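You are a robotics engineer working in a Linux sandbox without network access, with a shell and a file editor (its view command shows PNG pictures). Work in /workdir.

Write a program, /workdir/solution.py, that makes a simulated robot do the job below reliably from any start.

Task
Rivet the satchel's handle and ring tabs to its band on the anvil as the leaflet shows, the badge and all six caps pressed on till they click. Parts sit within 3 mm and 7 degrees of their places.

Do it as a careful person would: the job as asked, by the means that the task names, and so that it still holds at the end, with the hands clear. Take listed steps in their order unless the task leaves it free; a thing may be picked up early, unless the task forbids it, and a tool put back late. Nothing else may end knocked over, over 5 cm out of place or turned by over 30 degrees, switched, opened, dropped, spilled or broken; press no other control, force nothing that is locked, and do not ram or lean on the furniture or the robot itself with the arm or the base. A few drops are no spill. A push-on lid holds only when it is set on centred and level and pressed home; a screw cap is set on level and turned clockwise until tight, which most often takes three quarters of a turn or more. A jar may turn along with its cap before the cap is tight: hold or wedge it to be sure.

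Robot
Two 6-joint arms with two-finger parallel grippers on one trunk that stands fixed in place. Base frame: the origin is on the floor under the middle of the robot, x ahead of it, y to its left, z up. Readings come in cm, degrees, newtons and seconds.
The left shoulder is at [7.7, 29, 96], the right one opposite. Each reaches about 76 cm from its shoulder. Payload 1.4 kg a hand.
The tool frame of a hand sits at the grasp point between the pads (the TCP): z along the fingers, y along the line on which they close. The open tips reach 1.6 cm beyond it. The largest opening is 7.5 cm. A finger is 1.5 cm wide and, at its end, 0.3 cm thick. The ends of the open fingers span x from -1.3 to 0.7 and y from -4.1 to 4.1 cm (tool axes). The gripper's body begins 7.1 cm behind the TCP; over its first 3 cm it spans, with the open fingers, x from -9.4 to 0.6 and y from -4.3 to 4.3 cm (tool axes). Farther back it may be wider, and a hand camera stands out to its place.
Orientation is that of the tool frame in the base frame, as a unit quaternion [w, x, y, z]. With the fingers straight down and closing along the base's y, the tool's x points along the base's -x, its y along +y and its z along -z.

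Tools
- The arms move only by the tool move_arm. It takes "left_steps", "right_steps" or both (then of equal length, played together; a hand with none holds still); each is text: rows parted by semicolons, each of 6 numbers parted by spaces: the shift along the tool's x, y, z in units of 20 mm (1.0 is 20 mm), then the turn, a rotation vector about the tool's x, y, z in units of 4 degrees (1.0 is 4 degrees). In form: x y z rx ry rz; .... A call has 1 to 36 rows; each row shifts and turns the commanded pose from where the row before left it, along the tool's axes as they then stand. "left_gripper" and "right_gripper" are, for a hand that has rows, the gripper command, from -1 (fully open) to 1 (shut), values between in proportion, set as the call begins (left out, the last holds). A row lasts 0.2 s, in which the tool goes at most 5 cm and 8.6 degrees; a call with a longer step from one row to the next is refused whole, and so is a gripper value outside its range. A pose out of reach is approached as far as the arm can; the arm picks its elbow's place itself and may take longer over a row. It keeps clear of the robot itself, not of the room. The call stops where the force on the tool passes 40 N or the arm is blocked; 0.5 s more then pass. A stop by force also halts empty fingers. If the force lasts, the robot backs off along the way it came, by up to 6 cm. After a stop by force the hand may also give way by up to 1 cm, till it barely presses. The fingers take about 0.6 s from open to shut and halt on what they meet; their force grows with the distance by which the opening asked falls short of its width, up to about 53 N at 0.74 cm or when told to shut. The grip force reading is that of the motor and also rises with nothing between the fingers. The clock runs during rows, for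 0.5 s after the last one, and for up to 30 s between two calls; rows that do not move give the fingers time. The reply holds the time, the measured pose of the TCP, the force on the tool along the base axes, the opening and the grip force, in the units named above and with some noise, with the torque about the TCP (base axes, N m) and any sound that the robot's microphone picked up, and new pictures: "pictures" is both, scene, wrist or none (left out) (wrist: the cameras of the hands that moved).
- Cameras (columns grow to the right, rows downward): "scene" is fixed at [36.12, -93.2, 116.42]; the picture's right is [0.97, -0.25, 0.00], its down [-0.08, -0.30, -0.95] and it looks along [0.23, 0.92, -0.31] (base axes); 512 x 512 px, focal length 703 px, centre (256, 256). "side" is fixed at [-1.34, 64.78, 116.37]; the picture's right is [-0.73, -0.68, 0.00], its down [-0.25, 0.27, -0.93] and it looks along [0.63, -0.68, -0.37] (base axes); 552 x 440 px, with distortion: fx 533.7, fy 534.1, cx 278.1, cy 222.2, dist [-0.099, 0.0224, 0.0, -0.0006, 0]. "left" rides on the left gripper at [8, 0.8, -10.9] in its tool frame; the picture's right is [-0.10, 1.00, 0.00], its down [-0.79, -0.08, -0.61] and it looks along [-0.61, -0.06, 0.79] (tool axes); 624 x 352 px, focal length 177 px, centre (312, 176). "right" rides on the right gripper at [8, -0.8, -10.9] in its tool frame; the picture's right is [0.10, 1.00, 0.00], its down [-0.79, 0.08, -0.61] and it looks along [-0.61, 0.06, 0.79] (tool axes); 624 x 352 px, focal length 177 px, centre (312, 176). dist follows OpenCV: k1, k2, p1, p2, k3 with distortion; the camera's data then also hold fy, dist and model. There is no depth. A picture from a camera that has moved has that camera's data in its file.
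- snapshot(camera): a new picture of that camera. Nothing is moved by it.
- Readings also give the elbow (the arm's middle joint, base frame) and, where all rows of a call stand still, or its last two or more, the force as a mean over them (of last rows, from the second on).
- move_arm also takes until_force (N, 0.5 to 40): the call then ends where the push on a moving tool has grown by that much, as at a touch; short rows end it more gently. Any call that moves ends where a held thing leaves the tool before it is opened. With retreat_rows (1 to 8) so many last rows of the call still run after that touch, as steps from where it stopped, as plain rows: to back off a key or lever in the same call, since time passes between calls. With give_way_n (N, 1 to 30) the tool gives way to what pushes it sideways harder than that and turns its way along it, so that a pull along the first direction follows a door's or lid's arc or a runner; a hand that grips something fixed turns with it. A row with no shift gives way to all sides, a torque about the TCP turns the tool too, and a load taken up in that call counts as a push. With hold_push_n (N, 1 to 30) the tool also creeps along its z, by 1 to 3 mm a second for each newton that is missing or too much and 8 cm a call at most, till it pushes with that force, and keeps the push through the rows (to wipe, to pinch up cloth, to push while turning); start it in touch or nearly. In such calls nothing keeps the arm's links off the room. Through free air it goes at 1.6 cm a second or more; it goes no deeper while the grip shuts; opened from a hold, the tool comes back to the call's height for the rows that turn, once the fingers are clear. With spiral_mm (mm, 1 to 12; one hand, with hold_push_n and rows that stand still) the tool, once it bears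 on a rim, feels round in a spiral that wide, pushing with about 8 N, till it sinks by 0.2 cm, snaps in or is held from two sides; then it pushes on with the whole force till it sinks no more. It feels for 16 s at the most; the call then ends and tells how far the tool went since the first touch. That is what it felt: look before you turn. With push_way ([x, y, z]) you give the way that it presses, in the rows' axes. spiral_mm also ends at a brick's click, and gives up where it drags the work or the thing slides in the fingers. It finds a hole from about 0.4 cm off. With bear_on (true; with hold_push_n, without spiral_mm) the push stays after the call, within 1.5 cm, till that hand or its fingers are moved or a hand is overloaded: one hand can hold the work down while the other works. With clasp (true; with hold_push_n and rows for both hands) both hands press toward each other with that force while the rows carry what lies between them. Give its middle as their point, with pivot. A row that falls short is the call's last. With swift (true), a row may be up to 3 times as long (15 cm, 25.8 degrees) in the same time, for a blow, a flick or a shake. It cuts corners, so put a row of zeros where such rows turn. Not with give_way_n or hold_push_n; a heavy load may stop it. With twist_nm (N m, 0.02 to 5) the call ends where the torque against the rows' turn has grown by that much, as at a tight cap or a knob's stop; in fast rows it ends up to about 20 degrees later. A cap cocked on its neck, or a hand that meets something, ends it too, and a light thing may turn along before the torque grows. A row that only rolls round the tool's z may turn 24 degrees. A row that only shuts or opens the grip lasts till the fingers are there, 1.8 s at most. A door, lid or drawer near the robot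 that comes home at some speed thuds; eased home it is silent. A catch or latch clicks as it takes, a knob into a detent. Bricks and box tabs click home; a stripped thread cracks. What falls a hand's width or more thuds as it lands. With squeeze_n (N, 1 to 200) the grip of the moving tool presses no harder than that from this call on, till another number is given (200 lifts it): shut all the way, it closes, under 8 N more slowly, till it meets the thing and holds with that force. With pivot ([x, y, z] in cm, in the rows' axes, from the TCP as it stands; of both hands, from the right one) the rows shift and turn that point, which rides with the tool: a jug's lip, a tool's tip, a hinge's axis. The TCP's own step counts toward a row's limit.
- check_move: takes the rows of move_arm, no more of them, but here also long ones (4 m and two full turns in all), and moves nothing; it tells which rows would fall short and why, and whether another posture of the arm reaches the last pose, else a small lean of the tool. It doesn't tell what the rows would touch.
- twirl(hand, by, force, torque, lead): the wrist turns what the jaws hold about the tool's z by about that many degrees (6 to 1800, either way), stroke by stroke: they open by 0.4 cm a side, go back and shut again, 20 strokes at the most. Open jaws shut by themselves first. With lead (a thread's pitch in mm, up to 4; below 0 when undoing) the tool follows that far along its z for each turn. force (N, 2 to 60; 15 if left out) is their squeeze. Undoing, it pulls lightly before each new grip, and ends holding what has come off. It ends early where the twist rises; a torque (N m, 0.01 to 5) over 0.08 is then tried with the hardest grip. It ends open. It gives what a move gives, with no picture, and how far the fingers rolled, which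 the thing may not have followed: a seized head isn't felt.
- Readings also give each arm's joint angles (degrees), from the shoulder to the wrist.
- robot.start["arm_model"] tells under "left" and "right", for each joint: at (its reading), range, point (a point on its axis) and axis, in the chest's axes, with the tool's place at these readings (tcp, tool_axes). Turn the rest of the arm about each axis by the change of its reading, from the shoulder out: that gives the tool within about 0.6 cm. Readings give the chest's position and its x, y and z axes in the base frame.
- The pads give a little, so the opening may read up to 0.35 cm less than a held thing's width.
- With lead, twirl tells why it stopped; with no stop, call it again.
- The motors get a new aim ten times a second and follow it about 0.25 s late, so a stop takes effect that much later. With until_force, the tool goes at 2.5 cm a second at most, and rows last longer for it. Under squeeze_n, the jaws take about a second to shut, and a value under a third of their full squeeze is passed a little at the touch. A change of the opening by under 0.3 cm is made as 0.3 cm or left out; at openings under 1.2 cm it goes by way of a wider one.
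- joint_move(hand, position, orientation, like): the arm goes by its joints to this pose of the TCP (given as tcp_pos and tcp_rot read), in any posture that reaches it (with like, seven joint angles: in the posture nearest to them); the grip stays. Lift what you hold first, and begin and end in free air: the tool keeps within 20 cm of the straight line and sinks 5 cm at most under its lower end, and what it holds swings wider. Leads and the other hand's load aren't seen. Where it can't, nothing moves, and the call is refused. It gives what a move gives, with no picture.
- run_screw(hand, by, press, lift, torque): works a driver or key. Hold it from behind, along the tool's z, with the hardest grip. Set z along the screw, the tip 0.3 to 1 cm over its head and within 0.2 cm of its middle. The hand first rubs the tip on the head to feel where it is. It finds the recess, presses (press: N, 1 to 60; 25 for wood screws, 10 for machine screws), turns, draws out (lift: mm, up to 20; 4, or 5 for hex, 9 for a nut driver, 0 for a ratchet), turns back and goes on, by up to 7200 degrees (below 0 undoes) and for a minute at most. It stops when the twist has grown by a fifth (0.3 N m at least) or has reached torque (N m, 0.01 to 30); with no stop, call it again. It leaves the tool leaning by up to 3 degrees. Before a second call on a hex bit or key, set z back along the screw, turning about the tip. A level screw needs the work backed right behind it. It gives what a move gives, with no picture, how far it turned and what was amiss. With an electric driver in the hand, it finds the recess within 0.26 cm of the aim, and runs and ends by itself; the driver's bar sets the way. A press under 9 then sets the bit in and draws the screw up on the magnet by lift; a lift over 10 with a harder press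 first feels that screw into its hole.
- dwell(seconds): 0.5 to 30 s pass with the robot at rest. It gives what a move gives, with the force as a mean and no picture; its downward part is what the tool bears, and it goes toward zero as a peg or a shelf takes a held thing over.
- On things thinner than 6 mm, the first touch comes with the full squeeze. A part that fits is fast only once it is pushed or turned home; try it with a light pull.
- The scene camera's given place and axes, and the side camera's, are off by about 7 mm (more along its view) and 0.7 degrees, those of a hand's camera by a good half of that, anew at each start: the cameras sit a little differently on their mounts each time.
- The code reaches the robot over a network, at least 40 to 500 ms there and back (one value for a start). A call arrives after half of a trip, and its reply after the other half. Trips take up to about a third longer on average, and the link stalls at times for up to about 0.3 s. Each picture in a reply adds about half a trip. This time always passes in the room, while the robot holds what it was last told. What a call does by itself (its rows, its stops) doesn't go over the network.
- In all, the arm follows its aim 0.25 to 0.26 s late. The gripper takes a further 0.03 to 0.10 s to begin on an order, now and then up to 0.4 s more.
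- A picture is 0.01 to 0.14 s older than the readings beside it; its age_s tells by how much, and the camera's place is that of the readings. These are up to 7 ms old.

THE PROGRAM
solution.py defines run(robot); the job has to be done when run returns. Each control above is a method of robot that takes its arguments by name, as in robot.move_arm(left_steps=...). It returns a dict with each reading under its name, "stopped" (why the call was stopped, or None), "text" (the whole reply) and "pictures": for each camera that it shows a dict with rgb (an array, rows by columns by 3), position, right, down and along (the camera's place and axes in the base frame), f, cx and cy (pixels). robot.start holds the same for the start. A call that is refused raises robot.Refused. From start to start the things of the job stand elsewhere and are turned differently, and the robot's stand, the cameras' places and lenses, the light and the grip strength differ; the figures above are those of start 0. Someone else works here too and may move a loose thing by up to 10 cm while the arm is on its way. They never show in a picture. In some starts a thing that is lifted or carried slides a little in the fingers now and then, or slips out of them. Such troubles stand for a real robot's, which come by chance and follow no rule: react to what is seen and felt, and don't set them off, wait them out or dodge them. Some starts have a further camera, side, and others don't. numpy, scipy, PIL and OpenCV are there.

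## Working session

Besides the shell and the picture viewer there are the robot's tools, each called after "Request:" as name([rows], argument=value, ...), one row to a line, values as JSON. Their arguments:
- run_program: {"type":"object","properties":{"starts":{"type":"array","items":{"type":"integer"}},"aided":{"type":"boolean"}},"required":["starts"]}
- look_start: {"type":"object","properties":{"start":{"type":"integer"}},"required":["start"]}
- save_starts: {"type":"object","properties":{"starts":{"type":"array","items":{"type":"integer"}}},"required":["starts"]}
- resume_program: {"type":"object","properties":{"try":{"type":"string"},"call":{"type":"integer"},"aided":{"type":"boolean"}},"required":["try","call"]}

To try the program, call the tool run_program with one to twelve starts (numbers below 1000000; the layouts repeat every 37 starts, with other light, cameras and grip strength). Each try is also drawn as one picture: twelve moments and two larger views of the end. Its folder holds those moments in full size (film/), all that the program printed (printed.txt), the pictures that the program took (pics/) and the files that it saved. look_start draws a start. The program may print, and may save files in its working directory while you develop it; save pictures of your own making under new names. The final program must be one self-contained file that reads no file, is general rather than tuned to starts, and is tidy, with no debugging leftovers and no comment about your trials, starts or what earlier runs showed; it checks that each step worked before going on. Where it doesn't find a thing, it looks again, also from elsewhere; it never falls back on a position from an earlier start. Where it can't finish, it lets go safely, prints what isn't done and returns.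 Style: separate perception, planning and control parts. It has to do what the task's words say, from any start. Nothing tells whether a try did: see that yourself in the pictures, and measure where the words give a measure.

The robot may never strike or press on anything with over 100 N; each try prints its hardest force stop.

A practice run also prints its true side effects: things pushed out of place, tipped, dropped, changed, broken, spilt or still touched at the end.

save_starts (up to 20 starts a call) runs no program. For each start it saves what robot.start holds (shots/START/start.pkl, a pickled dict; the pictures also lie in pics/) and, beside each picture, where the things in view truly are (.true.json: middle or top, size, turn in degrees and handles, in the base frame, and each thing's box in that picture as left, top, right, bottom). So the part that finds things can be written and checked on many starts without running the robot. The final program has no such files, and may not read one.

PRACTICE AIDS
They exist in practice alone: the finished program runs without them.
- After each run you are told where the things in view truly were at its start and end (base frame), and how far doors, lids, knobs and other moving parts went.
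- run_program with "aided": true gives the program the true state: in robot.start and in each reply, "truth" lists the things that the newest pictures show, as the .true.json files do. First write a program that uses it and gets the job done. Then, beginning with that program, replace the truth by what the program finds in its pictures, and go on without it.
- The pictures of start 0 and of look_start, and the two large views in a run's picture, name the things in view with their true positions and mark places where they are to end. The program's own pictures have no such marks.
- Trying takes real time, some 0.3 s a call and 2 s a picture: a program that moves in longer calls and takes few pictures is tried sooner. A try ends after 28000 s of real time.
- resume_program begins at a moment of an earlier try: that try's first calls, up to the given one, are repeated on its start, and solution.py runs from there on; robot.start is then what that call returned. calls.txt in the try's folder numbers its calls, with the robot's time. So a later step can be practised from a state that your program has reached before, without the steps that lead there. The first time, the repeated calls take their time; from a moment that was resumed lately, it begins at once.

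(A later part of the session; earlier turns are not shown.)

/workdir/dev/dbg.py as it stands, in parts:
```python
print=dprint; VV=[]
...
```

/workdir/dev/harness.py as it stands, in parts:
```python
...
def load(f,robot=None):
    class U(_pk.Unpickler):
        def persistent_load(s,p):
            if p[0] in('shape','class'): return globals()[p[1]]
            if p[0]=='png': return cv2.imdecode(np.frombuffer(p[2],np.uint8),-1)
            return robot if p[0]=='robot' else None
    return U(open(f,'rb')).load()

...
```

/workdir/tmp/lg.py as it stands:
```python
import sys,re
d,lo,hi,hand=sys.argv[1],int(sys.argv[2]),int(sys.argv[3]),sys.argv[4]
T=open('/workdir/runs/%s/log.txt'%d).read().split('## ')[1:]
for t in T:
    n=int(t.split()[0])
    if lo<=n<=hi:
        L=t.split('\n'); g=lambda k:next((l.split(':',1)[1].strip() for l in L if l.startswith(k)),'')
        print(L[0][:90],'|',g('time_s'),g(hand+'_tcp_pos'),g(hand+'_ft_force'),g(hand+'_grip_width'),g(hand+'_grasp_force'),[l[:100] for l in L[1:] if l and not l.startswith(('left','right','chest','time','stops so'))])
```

```bash
cd /workdir && grep -n "PLAN badge" -A75 runs/045_start3/dev.txt | cut -c1-200 | grep -v "in hand" | head -60; python3 tmp/lg.py 045_start3 310 328 left | cut -c1-250
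```

```text
189:PLAN badge at 0.0 cm from  badge [36.   1.1 75.4]->[46.5  9.1 77.2] left cost 2.4 tilt 5->5 az -90->-90 at [-0.3  0.   0.1]
190- seen [ 0.01 -0.06  0.    0.   -0.    0.26] [1.0] None
191-  belies 27 1.00
192- at grasp err [ 0.02 -0.05  0.02 -0.17  0.03 -0.15] [-0.03 -0.21  0.37]
193- shut w 1.68 of 1.76 []
195-  belies 25 1.00
199-   dab [-0.09 -0.13 -0.18] seen [-0.06 -0.04 -0.15  0.12  0.41 -0.  ] h 77.26 [-1.3  0.6  1.9]
200-   levelled [0.01 0.1  0.13] None
202-   dab [ 0.06 -0.04 -0.04] seen [ 0.06  0.01 -0.03  0.36  0.35 -0.3 ] h 77.39 [-0.8  0.6  2.6]
204-   dab [ 0.02 -0.03 -0.03] seen [ 0.01 -0.04 -0.03 -0.    0.04 -0.11] h 77.39 [ 0.6 -0.8  4. ]
206-   dab [ 0.81 -0.18  1.  ] seen [ 0.92 -0.15  1.    0.22 -1.81 -0.09] h 78.41 [ 0.1 -0.9 -0.3] stopped in row 12 (left hand): the force on the tool passed its limit at 40 N (the readings are from 
209-   dab [ 0.03 -0.08 -0.07] seen [ 0.05 -0.13  0.02 -0.59 -0.02 -0.1 ] h 77.39 [-0.2 -0.3  2.6]
210-   levelled [0.   0.02 0.02] None
212-   dab [-0.07 -0.08 -0.01] seen [-0.06 -0.09  0.01  0.16 -0.23 -0.05] h 77.40 [-0.9  0.2  2.4]
214-   dab [ 0.07 -0.03 -0.01] seen [ 0.08 -0.05  0.01 -0.33 -0.37  0.  ] h 77.40 [-1.  -0.1  2.7]
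216-   dab [ 0.12 -0.01  0.07] seen [ 0.14  0.    0.05 -0.36 -0.29 -0.02] h 77.46 [-1.2  0.6  2.3]
218-   dab [-0.05 -0.03 -0.03] seen [-0.05 -0.04  0.01 -0.14  0.01 -0.07] h 77.37 [-1.1 -0.1  3. ]
220-   dab [0.09 0.14 0.01] seen [ 0.08  0.13  0.01 -0.21 -0.29  0.09] h 77.40 [-0.8  0.1  2.5]
222-   dab [-0.03 -0.04  0.01] seen [-0.01 -0.02  0.01 -0.4  -0.22  0.09] h 77.40 [ 0.5 -0.1  4.2]
224-   dab [ 1.37 -0.53  1.72] seen [ 1.6  -0.53  1.95 -1.34 -3.57 -0.22] h 79.10 [-0.8  0.1  0.4] stopped in row 2 (left hand): the force on the tool passed its limit at 40 N (the readings are from a
227-   dab [-0.37  0.08 -0.42] seen [-0.35  0.09 -0.4   0.25  0.68  0.14] h 76.99 [-0.1  0.3  2.6]
228-   levelled [0.04 0.25 0.32] None
230-   dab [ 0.04 -0.08 -0.03] seen [ 0.08 -0.05  0.04  0.7   0.07  0.11] h 77.37 [-1.5  0.9  3.8]
232-   dab [ 0.2   0.03 -0.01] seen [ 0.22  0.07  0.03  0.47 -0.17  0.04] h 77.37 [ 1.  -0.1  4. ]
234-   dab [ 0.17 -0.01 -0.01] seen [ 0.17 -0.01  0.03  0.44 -0.11 -0.15] h 77.35 [-0.9  0.4  3.1]
236-   dab [-0.05 -0.07  0.  ] seen [-0.07 -0.1   0.01  0.26 -0.07 -0.17] h 77.35 [ 0.3 -0.3  4.8]
238-   dab [ 0.01  0.01 -0.01] seen [0.02 0.03 0.01 0.18 0.06 0.  ] h 77.33 [-1.2  1.2  3.3]
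240-   dab [-0.07 -0.2   0.02] seen [-0.03 -0.16  0.02  0.12 -0.1  -0.15] h 77.35 [-1.6  0.4  4.2]
242-   dab [-0.07 -0.11  0.04] seen [-0.04 -0.06  0.01  0.1  -0.02  0.03] h 77.37 [-0.9  1.1  2.9]
244-   dab [0.07 0.   0.02] seen [ 0.05 -0.01  0.01 -0.12  0.09  0.03] h 77.37 [ 1.  -0.3  3.8]
247-   dab [-0.26 -0.04 -0.06] seen [-0.21 -0.04 -0.02 -0.23  0.02 -0.1 ] h 77.37 [-0.6  0.1  3.3]
248-   levelled [0.   0.03 0.03] None
250-   dab [-0.1  -0.16 -0.01] seen [-0.06 -0.13  0.05  0.31  0.24 -0.2 ] h 77.39 [-1.   0.2  2.6]
252-   dab [-0.   0.1  0. ] seen [-0.02  0.08  0.03 -0.01 -0.19 -0.16] h 77.37 [ 1.2 -0.9  5.2]
254-   dab [ 0.03 -0.01  0.03] seen [ 0.04 -0.05  0.06 -0.22 -0.37  0.08] h 77.38 [ 0.  -0.4  4.7]
256-   dab [ 0.06 -0.05  0.03] seen [ 0.05 -0.06  0.04 -0.09 -0.02  0.08] h 77.37 [-1.6  0.8  3.3]
258-   dab [0.19 0.12 0.06] seen [ 0.17  0.1   0.06 -0.06  0.04  0.15] h 77.38 [-0.3  0.6  3.8]
260-   dab [-0.07 -0.19  0.09] seen [-0.01 -0.14  0.06 -0.75 -0.41 -0.06] h 77.41 [ 0.5 -0.4  3.1]
262-   dab [0.08 0.09 0.06] seen [ 0.08  0.05  0.05 -0.33 -0.25 -0.11] h 77.39 [-0.4  0.5  3.2]
264-   dab [0.04 0.11 0.04] seen [ 0.02  0.08  0.06 -0.13  0.08  0.11] h 77.37 [ 1.2 -0.8  4.1]
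--
268:PLAN badge at 0.0 cm from  badge [36.   1.  75.4]->[46.5  9.1 77.2] left cost 2.4 tilt 5->5 az -90->-90 at [-0.3  0.   0.1]
269- seen [-0.07 -0.68 -0.    0.   -0.    1.17] [0.78, 0.93, 0.74, 0.7] None
270-  belies 27 0.93
271- at grasp err [-0.11 -0.05  0.05 -0.17 -0.17  0.08] [-0.52  0.52  0.19]
272- shut w 1.68 of 1.76 []
274-  belies 25 0.52
278-   dab [-0.33  0.39 -0.66] seen [-0.36  0.41 -0.67  0.24  1.22  0.22] h 76.74 [0.1 0.4 1.8]
279-   levelled [0.06 0.52 0.42] None
281-   dab [ 0.43 -0.04 -0.05] seen [ 0.47  0.04 -0.07 -3.   -0.08  0.14] h 77.25 [0.4 0.5 2.3]
282-  DABS badge left 1
283- RESULT badge at 0.0 cm from  q 0.50 [ 0.08  0.17  0.44 -4.39 -3.87  2.79] None call 390
284:PLAN badge at 0.0 cm from  badge [46.9 10.1 77.6]->[46.5  9.1 77.2] left cost 2.8 tilt 10->5 az -87->-90 at [-0.3  0.   0.1]
285- seen [ 0.08 -0.57 -0.    0.   -0.    1.17] [0.7, 0.93, 0.78, 0.78] None
286-  belies 27 0.93
287- at grasp err [-0.04 -0.03  0.07  0.1   0.11  0.2 ] [0.02 0.31 0.34]
288- shut w 0.00 of 1.76 []
290-TROUBLE a badge is not where it should be call 400
291-  cand badge 1.4 []
292-  cand badge 0 [(array([20., -2.]), 0.86), (array([51.,  8.]), 0.68), (array([37., 50.]), 1.43)]
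310 move_arm {'pictures': 'wrist'}  | 927.6 [46.96, 7.93, 79.78] [1.5, 0.8, 0.1] 1.68 29.4 []
311 move_arm {}  | 929.3 [47.07, 8.01, 79.51] [0.2, 0.0, 0.2] 1.68 29.6 []
312 move_arm {'pictures': 'wrist'}  | 932.6 [46.96, 8.12, 78.81] [-0.8, 0.2, 2.3] 1.68 28.9 []
313 move_arm {'pictures': 'wrist'}  | 936.8 [47.47, 7.91, 78.78] [-0.6, -0.1, 2.8] 1.68 28.8 []
314 move_arm {'pictures': 'wrist'}  | 940.8 [47.51, 7.92, 78.79] [0.2, -0.3, 3.6] 1.68 29.5 []
315 move_arm {'pictures': 'wrist'}  | 944.2 [48.28, 7.63, 79.85] [0.1, -0.9, -0.3] 1.68 29.5 ['stopped in row 12 (left hand): the force on the tool passed its limit at 40 N (the readings are from']
316 move_arm {}  | 946.3 [46.23, 8.54, 78.92] [0.4, 0.2, 0.1] 1.68 29.2 []
317 move_arm {}  | 947.7 [46.48, 8.49, 79.08] [0.3, -0.1, -0.6] 1.68 28.8 []
318 move_arm {'pictures': 'wrist'}  | 949.0 [46.71, 8.33, 79.14] [0.7, 0.5, -0.2] 1.68 29.6 []
319 move_arm {}  | 950.7 [46.91, 8.28, 79.19] [1.3, -0.1, -0.7] 1.68 29.3 []
320 move_arm {'pictures': 'wrist'}  | 954.0 [47.07, 8.25, 78.8] [-1.1, 0.4, 3.6] 1.68 29.1 []
321 move_arm {'pictures': 'wrist'}  | 958.1 [47.44, 8.1, 78.79] [0.5, 0.8, 2.5] 1.68 29.2 []
322 move_arm {'pictures': 'wrist'}  | 962.0 [47.45, 8.11, 78.79] [-0.8, 0.7, 2.8] 1.68 28.9 []
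323 move_arm {'pictures': 'wrist'}  | 966.1 [47.64, 7.91, 78.86] [0.1, 0.3, 2.4] 1.68 29.1 []
324 move_arm {'pictures': 'wrist'}  | 970.0 [47.36, 8.19, 78.76] [-1.9, 0.9, 3.2] 1.68 29.0 []
325 move_arm {'pictures': 'wrist'}  | 973.9 [47.29, 8.08, 78.79] [-0.2, 0.3, 1.4] 1.68 28.8 []
326 move_arm {'pictures': 'wrist'}  | 978.0 [47.47, 8.09, 78.79] [0.5, 0.2, 3.8] 1.68 29.3 []
327 move_arm {'pictures': 'wrist'}  | 979.6 [48.8, 7.64, 80.56] [-0.8, 0.1, 0.4] 1.68 29.2 ['stopped in row 2 (left hand): the force on the tool passed its limit at 40 N (the readings are from ']
328 move_arm {}  | 981.9 [45.73, 8.89, 78.44] [1.3, 0.3, 0.3] 1.68 29.1 []
```

```bash
cd /workdir && awk '/^## 31[456] /,/^## 317/' runs/045_start3/log.txt | cut -c1-260 | grep -v "^right\|^chest"; cat runs/045_start3/calls.txt | sed -n 314,318p | cut -c1-700
```

```text
## 314 move_arm {'pictures': 'wrist'} 
time_s: 940.8
left_tcp_pos: [47.51, 7.92, 78.79]
left_tcp_rot: [0.054, 0.714, 0.698, -0.032]
left_ft_force: [0.2, -0.3, 3.6]
left_mean force: [0.65, -0.75, 3.99]
left_ft_torque: [0.06, 0.0, 0.01]
left_grip_width: 1.68
left_grasp_force: 29.5
left_joint angles: [30.9, 53.5, 0.0, 69.9, 51.4, 84.9, -60.2]
left_elbow: [25.91, 18.1, 111.69]
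left joints allow a turn about the tool's z of: [50.0, -180.0]
## 315 move_arm {'pictures': 'wrist'} 
time_s: 944.2
left_tcp_pos: [48.28, 7.63, 79.85]
left_tcp_rot: [0.066, 0.714, 0.696, -0.022]
left_ft_force: [0.1, -0.9, -0.3]
left_ft_torque: [0.01, -0.06, -0.03]
left_grip_width: 1.68
left_grasp_force: 29.5
left_joint angles: [30.9, 53.0, 0.0, 68.5, 51.8, 85.6, -60.3]
left_elbow: [25.8, 18.1, 111.91]
left joints allow a turn about the tool's z of: [50.0, -180.0]
stops so far: 1, the hardest at 40 N
stopped in row 12 (left hand): the force on the tool passed its limit at 40 N (the readings are from after the stop); the commanded pose is now the measured one
## 316 move_arm {} 
time_s: 946.3
left_tcp_pos: [46.23, 8.54, 78.92]
left_tcp_rot: [0.04, 0.713, 0.698, -0.042]
left_ft_force: [0.4, 0.2, 0.1]
left_mean force: [0.85, -0.8, -0.28]
left_ft_torque: [0.02, 0.0, -0.03]
left_grip_width: 1.68
left_grasp_force: 29.2
left_joint angles: [30.7, 51.9, 0.0, 72.6, 52.2, 84.1, -60.4]
left_elbow: [25.59, 18.4, 112.29]
left joints allow a turn about the tool's z of: [50.0, -180.0]
stops so far: 1, the hardest at 40 N
## 317 move_arm {} 
314 940.8 s move_arm
315 944.2 s move_arm
316 946.3 s move_arm
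317 947.7 s move_arm
318 949.0 s move_arm
```

```bash
cd /workdir && for d in runs/040_start*; do echo $d; grep -h "SNAPHELD badge\|SNAP badge\|DABS badge" $d/dev.txt | cut -c1-170; done; grep -n "SNAPHELD badge" -B16 runs/040_start4/dev.txt | cut -c1-170 | grep -v "in hand" | head -40
```

```text
runs/040_start0
  DABS badge right 1
  SNAPHELD badge False 33 tilt 34 r 53 w 1.66 [-0.06  0.11  0.05  0.59  0.22 -0.16]
  DABS badge right 17
  SNAPHELD badge False 33 tilt 32 r 54 w 1.66 [-0.11  0.06  0.05  0.69  0.28  0.16]
  DABS badge right 27
  SNAPHELD badge False 36 tilt 38 r 53 w 1.66 [-0.17  0.17  0.01  1.06  0.47  0.49]
  DABS badge right 1
  SNAPHELD badge False 36 tilt 62 r 53 w 1.26 [-0.34 -0.04 -0.08  2.1  -0.39  0.76]
  DABS badge right 5
  SNAPHELD badge False 39 tilt 62 r 53 w 1.28 [-0.42 -0.14 -0.33  0.87  0.18  0.5 ]
  DABS badge right 1
runs/040_start1
  DABS badge left 32
  SNAPHELD badge False 39 tilt 6 r 41 w 1.65 [-0.14  0.06 -0.01 -0.18  0.33 -0.06]
runs/040_start13
  DABS badge left 2
  SNAPHELD badge False 39 tilt 15 r 44 w 1.67 [-0.39  0.07 -0.01 -0.13  0.89  0.04]
  DABS badge left 25
  SNAPHELD badge False 39 tilt 14 r 43 w 1.67 [-0.16 -0.05 -0.02  0.67  0.94 -0.05]
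  DABS badge left 3
  SNAPHELD badge False 39 tilt 15 r 44 w 1.67 [-0.04  0.06  0.05 -0.17  0.17  0.07]
  DABS badge left 2
  SNAPHELD badge False 39 tilt 15 r 44 w 1.67 [ 0.05  0.04  0.04  0.08  0.08 -0.01]
  DABS badge left 3
  SNAP badge True 33
runs/040_start16
runs/040_start2
  DABS badge left 5
  SNAPHELD badge False 39 tilt 5 r 46 w 1.64 [-0.03 -0.    0.05 -0.16 -0.16  0.1 ]
  DABS badge left 26
  SNAPHELD badge False 39 tilt 6 r 45 w 1.64 [-0.09 -0.04  0.02 -0.33  0.    0.01]
  DABS badge left 2
  SNAPHELD badge False 39 tilt 5 r 46 w 1.67 [ 0.01  0.    0.02  0.09 -0.24  0.  ]
  DABS badge left 1
  SNAPHELD badge False 39 tilt 6 r 46 w 1.67 [-0.13 -0.01  0.01 -0.42  0.07 -0.14]
  DABS badge left 1
  SNAP badge True 20
runs/040_start25
runs/040_start3
  DABS badge left 2
  SNAPHELD badge False 39 tilt 5 r 46 w 1.65 [-0.09  0.07  0.    0.17 -0.16  0.08]
  DABS badge left 2
  SNAPHELD badge False 39 tilt 5 r 46 w 1.65 [-0.13  0.01  0.01 -0.24 -0.4   0.05]
  DABS badge left 10
  SNAP badge True 25
runs/040_start31
runs/040_start4
  DABS badge right 2
  SNAPHELD badge False 39 tilt 14 r 48 w 1.65 [-0.2  -0.31 -0.05 -0.56  0.26 -0.38]
  DABS badge right 1
  SNAPHELD badge False 20 tilt 6 r 46 w 0.51 [ 0.59 -0.16 -0.37 -1.46 -0.82  0.18]
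runs/040_start5
  DABS badge left 18
  SNAPHELD badge False 20 tilt 32 r 58 w 3.81 [ 0.68 -0.13 -1.1   1.76  1.77  0.4 ]
  DABS badge left 23
  SNAPHELD badge False 20 tilt 61 r 58 w 3.81 [ 0.91 -0.51 -0.35 -1.86 -0.55  0.25]
  DABS badge left 22
runs/040_start8
  DABS badge left 1
  SNAPHELD badge False 39 tilt 13 r 39 w 1.65 [-0.01 -0.01 -0.03 -0.   -0.15 -0.2 ]
  DABS badge left 1
  SNAPHELD badge False 39 tilt 6 r 39 w 1.65 [ 0.02  0.03 -0.02  0.08 -0.08 -0.15]
  DABS badge left 1
  SNAPHELD badge False 39 tilt 6 r 39 w 1.65 [-0.05  0.07  0.04 -0.1  -0.23 -0.02]
  DABS badge left 10
  SNAP badge True 29
runs/040_start9
  DABS badge left 5
  SNAPHELD badge True 33 tilt 10 r 46 w 1.66 [-0.06  0.06 -0.05 -0.   -0.16 -0.14]
192- shut w 1.68 of 1.76 []
197-   dab [-0.04  0.   -0.03] [1.4 0.5 3.8] j [ 0.09 -0.22  0.6  -0.5   0.24  0.37]
198-   levelled [ 0.   -0.03  0.03] None
199-   dab [-0.14  0.49 -0.03] [-1.4 -0.6  3.6] j [ 0.62  0.28 -0.45  0.06  0.14  0.38]
200-   dab [ 0.28 -0.04 -0.52] [1.5 0.5 2.8] j [ 0.03  0.32  0.68 -1.64  0.62 -0.02]
201-  DABS badge right 2
202-   press 20 [-0.02 -0.05 -0.02] [0.65 0.03 2.93] []
203-   press 25 [-0.15 -0.16 -0.01] [-1.23 -0.7   1.18] []
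204-   press 29 [-0.21 -0.21 -0.01] [-0.4  -0.13  0.55] []
205-   press 33 [-0.27 -0.29 -0.01] [-0.6  -0.07  1.48] []
206-   press 36 [-0.27 -0.34  0.01] [-0.39 -0.16  2.24] []
207-   press 39 [-0.2  -0.31 -0.05] [1.2 0.1 0. ] ['stopped in row 11 (right hand): the arm was blocked; the commanded pose is now the measured one']
208:  SNAPHELD badge False 39 tilt 14 r 48 w 1.65 [-0.2  -0.31 -0.05 -0.56  0.26 -0.38]
--
271-ANVIL [47.49 -6.11 74.  ] 90.1 call 429 cpu 213 mem ['178316', '138844']
272-STOCK handle(60.1,-12.9,73.9) ring tab(30.4,-32.3,74.0) cap(36.9,-2.8,74.0) cap(53.0,-23.2,73.9) cap(37.5,-17.3,74.0) cap(40.2,-21.7,74.0) cap(33.9,-14.4,74.0) ring t
273-EXAMINED post [58.8  4.2 74.5] t105 0.00 -> post [58.9  4.5 74.5] t105 0.93 T [59.0, 3.6, 74.4] y-172 t105
274-PLAN badge at 0.0 cm from  badge [41.6 -9.2 74. ]->[47.5 -6.1 77.2] right cost 32.3 tilt 40->40 az 82->90 at [0.3 0.  0.5]
275- seen q 1.00 [ 0.08  0.55 -0.    0.    0.    2.43] [0.74, 1.0, 0.95, 0.53] None
276- at grasp q 0.55 err [ 0.09  0.15  0.25  0.54 -0.04  0.24] [-0.95 -1.39  8.66]
277- shut w 1.71 of 1.76 []
282-   dab [-0.76 -0.35  0.16] [0.1 0.1 0.8] j [0.02 1.27 0.41 0.71 1.05 0.14]
283-   levelled [-0.01  0.17 -0.06] None
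284-   dab [ 0.05  0.28 -0.7 ] [1.1 0.6 1. ] j [ 0.21  1.83 -1.83  0.64 -0.13 -0.02]
285-  DABS badge right 1
286-   press 20 [ 0.59 -0.16 -0.37] [ 1.2 -0.3  0.3] ['stopped in row 6 (right hand): the held thing left the tool; the commanded pose is now the measured one']
287:  SNAPHELD badge False 20 tilt 6 r 46 w 0.51 [ 0.59 -0.16 -0.37 -1.46 -0.82  0.18]
```

```bash
cd /workdir && for d in runs/04[25]_start*; do echo $d $(grep -h "SNAP badge\|DABS badge\|RESULT badge" $d/dev.txt | sed 's/RESULT badge at 0.0 cm from//; s/None call//; s/  */ /g' | cut -c1-70| tr '\n' '|' | cut -c1-400); done; python3 - <<'E'
import json,glob
t=json.load(open(glob.glob('/workdir/shots/0/pics/*scene*.true.json')[0]))
for x in (t if isinstance(t,list) else t.get('things',t)): print(x)
E
```

```text
runs/042_start0
runs/042_start1
runs/042_start16 DABS badge left 1| q 0.89 [ 0.03 0.17 0.08 -0.65 -0.32 -1.44] 430| DABS badge left 3| q 0.88 [-0.1 -0.1 0.1 -0.45 -1.52 -0.47] 475| SNAP badge True 20|
runs/042_start2 DABS badge left 2| q 0.50 [ 0. -0.2 0.91 -2.04 6.34 1.89] 701|
runs/042_start21
runs/042_start25 DABS badge right 2| q 0.86 [ 0.09 0.01 0.02 -1.91 -2.12 1.1 ] 659| SNAP badge True 25|
runs/042_start3 DABS badge left 1| q 0.99 [-0. 0.01 0.04 -0.2 -1.41 -0.39] 363| SNAP badge True 29|
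runs/042_start31
runs/042_start4
runs/042_start5
runs/042_start8
runs/042_start9 DABS badge left 1| q 0.99 [ 0.06 0.33 0.17 0.03 -0.8 -0.76] 473| DABS badge left 9| q 0.99 [ 0.12 -0. 0.1 -0.68 -1.88 0.11] 530| SNAP badge True 29|
runs/045_start10 DABS badge right 1| q 0.43 [-0.18 -0.02 0.62 7.48 22.15 19.33] 310|
runs/045_start13 DABS badge left 2| q 0.99 [-0. 0.04 0. -0.29 0.6 -0.11] 331| SNAP badge True 33|
runs/045_start15
runs/045_start3 DABS badge left 1| q 0.50 [ 0.08 0.17 0.44 -4.39 -3.87 2.79] 390|
runs/045_start6 DABS badge left 1| q 0.98 [ 0.07 0.06 0.01 -0.52 -0.66 -0.61] 457| SNAP badge True 33|
runs/045_start9 DABS badge left 2| q 1.00 [ 0.03 0.03 0. -0.87 -0.34 0.03] 410| SNAP badge True 29|
{'name': 'stiffening strip', 'centre': [53.3, 29.8, 76.1], 'size': [26.8, 2.8, 0.2], 'yaw': 10.0, 'tilt': 0, 'foot_top_z': [76.0, 76.1], 'box': [108, 245, 249, 268]}
{'name': 'leather band', 'centre': [54.5, 23.2, 76.2], 'size': [28.4, 4.0, 0.3], 'yaw': 10.0, 'tilt': 0, 'foot_top_z': [76.0, 76.3], 'box': [111, 252, 268, 281]}
{'name': 'rivet post', 'centre': [62.4, -20.1, 74.8], 'size': [1.1, 1.1, 1.6], 'yaw': 134.0, 'tilt': 0, 'foot_top_z': [74.0, 75.6], 'box': [308, 375, 317, 389]}
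{'name': 'rivet post', 'centre': [44.4, -18.9, 74.8], 'size': [1.1, 1.1, 1.6], 'yaw': -88.0, 'tilt': 0, 'foot_top_z': [74.0, 75.6]}
{'name': 'rivet post', 'centre': [56.7, -24.3, 74.4], 'size': [1.1, 1.1, 1.6], 'yaw': -106.0, 'tilt': 105, 'foot_top_z': [73.4, 75.3], 'box': [270, 402, 284, 411]}
{'name': 'rivet post', 'centre': [60.8, -13.7, 74.8], 'size': [1.1, 1.1, 1.6], 'yaw': -179.0, 'tilt': 0, 'foot_top_z': [74.0, 75.6], 'box': [281, 354, 290, 368]}
{'name': 'rivet post', 'centre': [34.7, -8.2, 74.8], 'size': [1.1, 1.1, 1.6], 'yaw': 99.0, 'tilt': 0, 'foot_top_z': [74.0, 75.6], 'box': [77, 358, 86, 372]}
{'name': 'rivet post', 'centre': [66.5, -17.4, 74.8], 'size': [1.1, 1.1, 1.6], 'yaw': -147.0, 'tilt': 0, 'foot_top_z': [74.0, 75.6], 'box': [332, 362, 341, 376]}
{'name': 'leather handle', 'centre': [69.7, 3.1, 76.7], 'size': [21.2, 2.4, 5.6], 'yaw': 72.0, 'tilt': 0, 'foot_top_z': [73.9, 79.5], 'box': [302, 277, 319, 340]}
{'name': 'ring tab', 'centre': [39.9, 12.7, 75.5], 'size': [2.9, 3.1, 3.0], 'yaw': -160.0, 'tilt': 0, 'foot_top_z': [74.0, 77.0], 'box': [101, 290, 123, 310]}
{'name': 'ring tab', 'centre': [57.7, 5.5, 75.5], 'size': [2.9, 3.1, 3.0], 'yaw': 96.0, 'tilt': 0, 'foot_top_z': [74.0, 77.0], 'box': [220, 292, 240, 317]}
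{'name': 'rivet cap', 'centre': [69.0, -24.1, 74.5], 'size': [1.2, 1.2, 1.0], 'yaw': -178.0, 'tilt': 0, 'foot_top_z': [74.0, 75.0], 'box': [370, 388, 381, 399]}
{'name': 'rivet cap', 'centre': [48.4, 8.0, 74.6], 'size': [1.2, 1.2, 1.0], 'yaw': -87.0, 'tilt': 90, 'foot_top_z': [73.7, 75.5], 'box': [167, 305, 174, 313]}
{'name': 'rivet cap', 'centre': [33.7, -24.8, 74.5], 'size': [1.2, 1.2, 1.0], 'yaw': -141.0, 'tilt': 0, 'foot_top_z': [74.0, 75.0], 'box': [68, 430, 81, 443]}
{'name': 'rivet cap', 'centre': [47.6, 2.9, 74.5], 'size': [1.2, 1.2, 1.0], 'yaw': 72.0, 'tilt': 0, 'foot_top_z': [74.0, 75.0], 'box': [164, 319, 173, 328]}
{'name': 'rivet cap', 'centre': [61.2, -6.9, 74.5], 'size': [1.2, 1.2, 1.0], 'yaw': -24.0, 'tilt': 0, 'foot_top_z': [74.0, 75.0], 'box': [270, 337, 279, 346]}
```

```bash
cd /workdir && grep -n "press_held" -B6 -A6 runs/040_start8/solution.py | tail -32; grep -h "SNAP badge\|DABS badge\|RESULT badge\|SNAPHELD badge" runs/040_start{2,3,8,13}/dev.txt | cut -c1-140
```

```text
1976-                gain = max(0.25, 0.6 / (1 + 0.5 * (attempt - first)))
1977-                if self.dab(shifted(entry(), offset), gain, points, sink, beside is None)[:, 2].max() < -depth:
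1978-                    print('  DABS', self.held.shape.name, self.arm.hand, attempt + 1)  #D
1979-                    return
1980-        raise Trouble("the %s does not go into its place" % self.held.shape.name)
1981-
1982:    def press_held(self):
1983-        """Presses the held part on where it stands, harder each time; tells whether it has snapped."""
1984-        arm = self.arm
1985-        target = arm.fingers
1986-        for force in FORCES:
1987-            snapped = arm.press(target, apply(target, self.held.place), force)
1988-            moved = twist_between(target, arm.fingers)
--
2201-        elif slot.proud:
2202-            for _ in range(2):
2203-                if slot.shape is CAP:
2204-                    hands.feel_for(above(0.45), [0 * Z], 0.2, 0.3, 0.4 * X)
2205-                else:
2206-                    hands.feel_for(above(PIN_LENGTH - slot.proud), [0 * Z], 0.1, 0.2, 0.55 * anvil[:3, 0])
2207:                if hands.press_held():
2208-                    break
2209-                hands.arm.lift(2)
2210-            else:
2211-                hands.feel_for(above(0.45 if slot.shape is CAP else 0.16), [0 * Z], 0.1, 0.2, 0.5 * anvil[:3, 0])
2212-        else:
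2213-            hands.feel_for(above(POST_TIP - slot.height), slot.ends, 0.25, 0.45)
  DABS badge left 5
  SNAPHELD badge False 39 tilt 5 r 46 w 1.64 [-0.03 -0.    0.05 -0.16 -0.16  0.1 ]
  DABS badge left 26
  SNAPHELD badge False 39 tilt 6 r 45 w 1.64 [-0.09 -0.04  0.02 -0.33  0.    0.01]
  DABS badge left 2
  SNAPHELD badge False 39 tilt 5 r 46 w 1.67 [ 0.01  0.    0.02  0.09 -0.24  0.  ]
  DABS badge left 1
  SNAPHELD badge False 39 tilt 6 r 46 w 1.67 [-0.13 -0.01  0.01 -0.42  0.07 -0.14]
  DABS badge left 1
 RESULT badge at 0.0 cm from  q 0.98 [ 0.1   0.02 -0.01 -0.73 -1.32 -0.07] None call 566
  SNAP badge True 20
  DABS badge left 2
  SNAPHELD badge False 39 tilt 5 r 46 w 1.65 [-0.09  0.07  0.    0.17 -0.16  0.08]
  DABS badge left 2
  SNAPHELD badge False 39 tilt 5 r 46 w 1.65 [-0.13  0.01  0.01 -0.24 -0.4   0.05]
  DABS badge left 10
 RESULT badge at 0.0 cm from  q 0.99 [ 0.07 -0.01 -0.   -0.5  -0.26  0.39] None call 396
  SNAP badge True 25
  DABS badge left 1
  SNAPHELD badge False 39 tilt 13 r 39 w 1.65 [-0.01 -0.01 -0.03 -0.   -0.15 -0.2 ]
  DABS badge left 1
  SNAPHELD badge False 39 tilt 6 r 39 w 1.65 [ 0.02  0.03 -0.02  0.08 -0.08 -0.15]
  DABS badge left 1
  SNAPHELD badge False 39 tilt 6 r 39 w 1.65 [-0.05  0.07  0.04 -0.1  -0.23 -0.02]
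  DABS badge left 10
 RESULT badge at 0.0 cm from  q 0.95 [ 0.04  0.02 -0.   -0.41  0.69  0.3 ] None call 524
  SNAP badge True 29
  DABS badge left 2
  SNAPHELD badge False 39 tilt 15 r 44 w 1.67 [-0.39  0.07 -0.01 -0.13  0.89  0.04]
  DABS badge left 25
  SNAPHELD badge False 39 tilt 14 r 43 w 1.67 [-0.16 -0.05 -0.02  0.67  0.94 -0.05]
  DABS badge left 3
  SNAPHELD badge False 39 tilt 15 r 44 w 1.67 [-0.04  0.06  0.05 -0.17  0.17  0.07]
  DABS badge left 2
  SNAPHELD badge False 39 tilt 15 r 44 w 1.67 [ 0.05  0.04  0.04  0.08  0.08 -0.01]
  DABS badge left 3
 RESULT badge at 0.0 cm from  q 0.98 [ 0.05  0.04  0.02 -0.29 -0.76 -0.28] None call 488
  SNAP badge True 33
```

```bash
cd /workdir && grep -h "STEP DONE\|^ANVIL\|TROUBLE" runs/045_start9/dev.txt | cut -c1-140; echo; grep -h "STEP DONE\|^ANVIL\|TROUBLE\|^PLAN\|^RELAY\|EXAMINED" runs/045_start6/dev.txt | cut -c1-170; nproc; uptime
```

```text
ANVIL [46.98  9.28 74.  ] 90.4 call 59 cpu 49 mem ['182828', '170160']
ANVIL [46.98  9.28 74.  ] 90.4 call 59 cpu 49 mem ['182828', '170160']
STEP DONE the post at 12.1 cm from the anvil's middle call 128 real 378
TROUBLE the post does not go into its place call 210
STEP DONE the post at 12.1 cm from the anvil's middle call 234 real 617
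STEP DONE the post at -12.1 cm from the anvil's middle call 319 real 810
  gleam 0.51  gleam 0.49  gleam 0.54  gleam 0.52  gleam 0.46  gleam 0.51  gleam 0.48  gleam 0.51  gleam 0.53  gleam 0.45  gleam 0.48  gleam 
STEP DONE the band at 0.0 cm from the anvil's middle call 379 real 972
STEP DONE the badge at 0.0 cm from the anvil's middle call 426 real 1144
STEP DONE the ring tab at 12.1 cm from the anvil's middle call 451 real 1196
STEP DONE the ring tab at -12.1 cm from the anvil's middle call 476 real 1261
STEP DONE the handle at 0.0 cm from the anvil's middle call 508 real 1388
STEP DONE the cap at 12.1 cm from the anvil's middle call 535 real 1483
STEP DONE the cap at 9.6 cm from the anvil's middle call 561 real 1570
STEP DONE the cap at 7.5 cm from the anvil's middle call 588 real 1667
STEP DONE the cap at -7.5 cm from the anvil's middle call 617 real 1781
STEP DONE the cap at -9.6 cm from the anvil's middle call 650 real 1924
TROUBLE a cap is not where it should be call 653
ANVIL [46.98  9.28 74.  ] 90.4 call 662 cpu 166 mem ['182828', '159804']
TROUBLE the left arm was stopped on its way call 672
TROUBLE a cap is not where it should be call 673
ANVIL [46.98  9.28 74.  ] 90.4 call 680 cpu 171 mem ['182828', '159804']
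STEP DONE the cap at -12.1 cm from the anvil's middle call 814 real 2353

ANVIL [42.29 13.97 74.  ] 89.8 call 60 cpu 43 mem ['180672', '158380']
ANVIL [42.29 13.97 74.  ] 89.8 call 60 cpu 43 mem ['180672', '158380']
EXAMINED cap [ 25.4 -17.6  74.6] t89 0.00 -> post [ 25.5 -17.9  74.1] t0 0.93 T [26.0, -17.7, 74.8] y-17 t0
PLAN post at 12.1 cm from  post [28.6  6.4 74. ]->[42.3 26.1 76.4] left cost 0.0 tilt 5->5 az -90->-0 at [-0.  -0.3  0.8]
PLAN post at 9.6 cm from t post [47.2 18.5 73.9]->[42.3 23.6 76.4] left cost 0.0 tilt 5->5 az 0->90 at [0.3 0.  0.8]
PLAN post at 7.5 cm from t post [ 25.5 -17.9  74.1]->[42.3 21.5 76.4] left cost 0.9 tilt 15->15 az 45->-120 at [0.  0.  0.9]
TROUBLE the post does not go into its place call 175
EXAMINED post [26.3  8.  74. ] t0 0.00 -> post [26.2  7.9 74. ] t0 0.95 T [26.6, 7.9, 74.8] y-146 t0
PLAN post at 7.5 cm from t post [26.2  7.9 74. ]->[42.3 21.5 76.4] left cost 0.0 tilt 5->5 az -60->30 at [ 0.2 -0.3  0.8]
STEP DONE the post at 12.1 cm from the anvil's middle call 221 real 551
PLAN post at -12.1 cm from post [45.9 -9.7 74. ]->[42.3  1.9 76.4] right cost 0.1 tilt 15->15 az 0->30 at [0.3 0.  0.9]
PLAN post at -9.6 cm from  post [ 25.5 -18.1  74. ]->[42.3  4.4 76.4] right cost 0.6 tilt 10->10 az 30->150 at [0.1 0.  0.8]
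TROUBLE a post is not where it should be call 266
ANVIL [42.29 13.97 74.  ] 89.8 call 274 cpu 80 mem ['180672', '156800']
STEP DONE the post at 12.1 cm from the anvil's middle call 281 real 674
PLAN post at -9.6 cm from  post [ 26.5 -10.2  74. ]->[42.3  4.4 76.4] left cost 0.3 tilt 10->10 az -60->15 at [ 0.2 -0.3  0.9]
PLAN post at -7.5 cm from  post [40.5 22.6 74.8]->[42.3  6.5 76.4] left cost 13.5 tilt 45->45 az 0->30 at [0.2 0.  1.2]
STEP DONE the post at -12.1 cm from the anvil's middle call 357 real 842
PLAN strip at 0.0 cm from  strip [40.9 44.6 76. ]->[42.3 14.  76.6] left cost 0.5 tilt 5->5 az -12->-90 at [ 0.3  0.  -0.4]
  gleam 0.45  gleam 0.46  gleam 0.47  gleam 0.46  gleam 0.47  gleam 0.47  gleam 0.48  gleam 0.49  gleam 0.48  gleam 0.49  gleam 0.48  gleam 0.45STEP DONE the strip at 0.0
PLAN band at 0.0 cm from t band [39.6 38.  76. ]->[42.3 14.  76.8] left cost 0.0 tilt 5->5 az -11->-90 at [ 0.3  0.  -0.4]
TROUBLE the left arm was stopped on its way call 394
TROUBLE a band is not where it should be call 395
ANVIL [42.29 13.97 74.  ] 89.8 call 403 cpu 109 mem ['180672', '161088']
PLAN band at 0.0 cm from t band [39.2 37.9 76. ]->[42.3 14.  76.8] left cost 0.0 tilt 5->5 az -12->-90 at [ 0.3  0.  -0.4]
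STEP DONE the band at 0.0 cm from the anvil's middle call 429 real 986
PLAN badge at 0.0 cm from  badge [29.4 16.9 75.4]->[42.3 14.  77.2] left cost 2.5 tilt 0->0 az -62->-90 at [-0.3  0.   0.1]
STEP DONE the badge at 0.0 cm from the anvil's middle call 470 real 1099
PLAN ring tab at 12.1 cm f ring tab [35.6  7.4 74. ]->[42.3 26.1 77.1] left cost 0.0 tilt 5->5 az -135->-0 at [ 1.6 -0.1  1.7]
STEP DONE the ring tab at 12.1 cm from the anvil's middle call 496 real 1156
PLAN ring tab at -12.1 cm  ring tab [34.6 24.7 74. ]->[42.3  1.9 77.1] left cost 0.4 tilt 10->10 az -23->-0 at [1.6 0.1 1.7]
STEP DONE the ring tab at -12.1 cm from the anvil's middle call 520 real 1215
PLAN handle at 0.0 cm from handle [57.  12.6 74. ]->[42.3 14.  77.1] left cost 0.6 tilt 16->16 az -122->-90 at [-0.1 -0.2  3.6]
STEP DONE the handle at 0.0 cm from the anvil's middle call 549 real 1286
PLAN cap at 12.1 cm from t cap [26.4 -0.5 74. ]->[42.3 26.1 77.6] left cost 1.6 tilt 0->0 az -60->-75 at [ 0.1 -0.2  0.1]
STEP DONE the cap at 12.1 cm from the anvil's middle call 584 real 1446
PLAN cap at 9.6 cm from th cap [23.6 -5.7 74. ]->[42.3 23.6 77.6] left cost 2.0 tilt 10->10 az -45->-120 at [ 0.1 -0.1  0.2]
STEP DONE the cap at 9.6 cm from the anvil's middle call 621 real 1630
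PLAN cap at 7.5 cm from th cap [52.5 -7.1 73.9]->[42.3 21.5 77.6] left cost 3.1 tilt 35->35 az -60->-75 at [ 0.1 -0.2  0.5]
STEP DONE the cap at 7.5 cm from the anvil's middle call 649 real 1720
PLAN cap at -7.5 cm from t cap [ 57.2 -13.6  73.9]->[42.3  6.5 77.6] right cost 2.3 tilt 30->30 az -0->60 at [0.3 0.  0.5]
STEP DONE the cap at -7.5 cm from the anvil's middle call 684 real 1821
PLAN cap at -9.6 cm from t cap [57.5 -9.5 74. ]->[42.3  4.4 77.6] right cost 2.3 tilt 30->30 az 15->60 at [0.3 0.1 0.5]
TROUBLE a cap is not where it should be call 701
ANVIL [42.29 13.97 74.  ] 89.8 call 709 cpu 173 mem ['180672', '160072']
PLAN cap at -9.6 cm from t cap [57.1 -9.8 74. ]->[42.3  4.4 77.6] right cost 2.3 tilt 30->30 az 15->60 at [0.3 0.1 0.5]
TROUBLE the right arm was stopped on its way call 727
TROUBLE a cap is not where it should be call 728
ANVIL [42.29 13.97 74.  ] 89.8 call 735 cpu 180 mem ['180672', '160072']
EXAMINED cap [ 55.9 -10.2  75. ] t179 0.00 -> cap [ 55.9 -10.1  74.9] t179 0.98 None
PLAN cap at -9.6 cm from t cap [46.3  9.9 74. ]->[42.3  4.4 77.6] left cost 7.9 tilt 5->5 az -0->-120 at [0.2 0.  0.2]
STEP DONE the cap at -9.6 cm from the anvil's middle call 768 real 2037
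RELAY cap [ 55.9 -10.1  74.9]->[26.3  6.  74.7] right cost 0.3 tilt 51->27 az 60->-30 at [ 0.3 -0.   0.3] tilt 180 -> 102
EXAMINED cap [26.3  6.2 74.7] t102 0.00 -> cap [26.4  6.1 74.7] t89 0.85 T [26.6, 6.4, 74.6] y-119 t90
RELAY cap [26.4  6.1 74.7]->[32.3  2.  74.6] right cost 1.0 tilt 9->9 az -39->105 at [0.4 0.  0.4] tilt 90 -> 90
EXAMINED cap [32.3  1.9 74.6] t89 0.00 -> cap [32.3  2.1 74.7] t89 0.89 T [32.9, 1.6, 74.6] y14 t90
RELAY cap [32.3  2.1 74.7]->[26.3  6.  74.3] right cost 1.9 tilt 39->27 az 94->-30 at [ 0.  -0.   0.1] tilt 90 -> 24
EXAMINED cap [26.2  6.1 74.3] t24 0.00 -> cap [26.3  5.6 74.6] t90 0.89 T [27.1, 6.0, 74.5] y-167 t0
RELAY cap [26.3  5.6 74.6]->[26.3  6.  74.3] left cost 2.5 tilt 39->27 az -115->-15 at [0.  0.  0.1] tilt 90 -> 24
EXAMINED cap [26.1  6.  74.3] t24 0.00 -> cap [27.8  5.9 75. ] t179 0.85 T [28.2, 5.9, 74.5] y-137 t153
RELAY cap [27.8  5.9 75. ]->[34.3 10.  74.7] left cost 0.4 tilt 51->27 az -120->-135 at [0.3 0.  0.3] tilt 180 -> 102
EXAMINED cap [34.2 10.1 74.7] t102 0.00 -> cap [34.6 11.1 75. ] t179 1.14 None
TROUBLE no cap can be taken up call 922
RELAY cap [34.6 11.1 75. ]->[32.3 -0.  74.7] right cost 0.3 tilt 51->27 az 60->120 at [0.3 0.  0.3] tilt 180 -> 102
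TROUBLE a cap is not where it should be call 936
ANVIL [42.29 13.97 74.  ] 89.8 call 945 cpu 271 mem ['180672', '160076']
EXAMINED cap [34.2 10.3 75. ] t179 0.00 -> cap [34.3 10.4 75. ] t179 0.91 T [34.5, 10.4, 74.5] y-123 t153
RELAY cap [34.3 10.4 75. ]->[32.3 -0.  74.7] right cost 0.3 tilt 51->27 az 60->120 at [0.3 0.  0.3] tilt 180 -> 102
TROUBLE a cap is not where it should be call 965
ANVIL [42.29 13.97 74.  ] 89.8 call 974 cpu 301 mem ['180672', '160076']
EXAMINED cap [34.4 10.3 74.9] t179 0.00 -> cap [34.5 10.3 74.9] t179 1.09 T [34.7, 10.3, 74.5] y-127 t180
RELAY cap [34.5 10.3 74.9]->[32.3 -0.  74.7] right cost 0.4 tilt 51->27 az 60->120 at [0.3 0.  0.3] tilt 180 -> 102
TROUBLE a cap is not where it should be call 995
ANVIL [42.29 13.97 74.  ] 89.8 call 1004 cpu 327 mem ['180672', '160076']
EXAMINED cap [34.2 10.1 75.1] t179 0.00 -> cap [34.4 10.  75. ] t179 0.75 T [34.7, 10.0, 74.5] y-132 t180
RELAY cap [34.4 10.  75. ]->[28.3  2.  74.8] left cost 0.6 tilt 27->45 az -120->-120 at [ 0.  -0.   0.6] tilt 180 -> 108
EXAMINED cap [28.3  2.1 74.8] t108 0.00 -> cap [27.7  1.2 75. ] t179 1.14 T [28.1, 1.2, 74.5] y-141 t180
RELAY cap [27.7  1.2 75. ]->[32.3  8.  74.7] left cost 0.3 tilt 51->27 az -120->-120 at [ 0.3 -0.   0.3] tilt 180 -> 102
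EXAMINED cap [32.3  7.9 74.7] t102 0.00 -> cap [32.1  7.9 74.6] t90 1.01 T [32.7, 8.3, 74.6] y148 t90
RELAY cap [32.1  7.9 74.6]->[26.3 30.  74.4] left cost 8.2 tilt 27->29 az -123->0 at [0.1 0.  0.1] tilt 90 -> 34
2
 13:14:16 up 11:24,  0 users,  load average: 0.00, 0.00, 0.07
```

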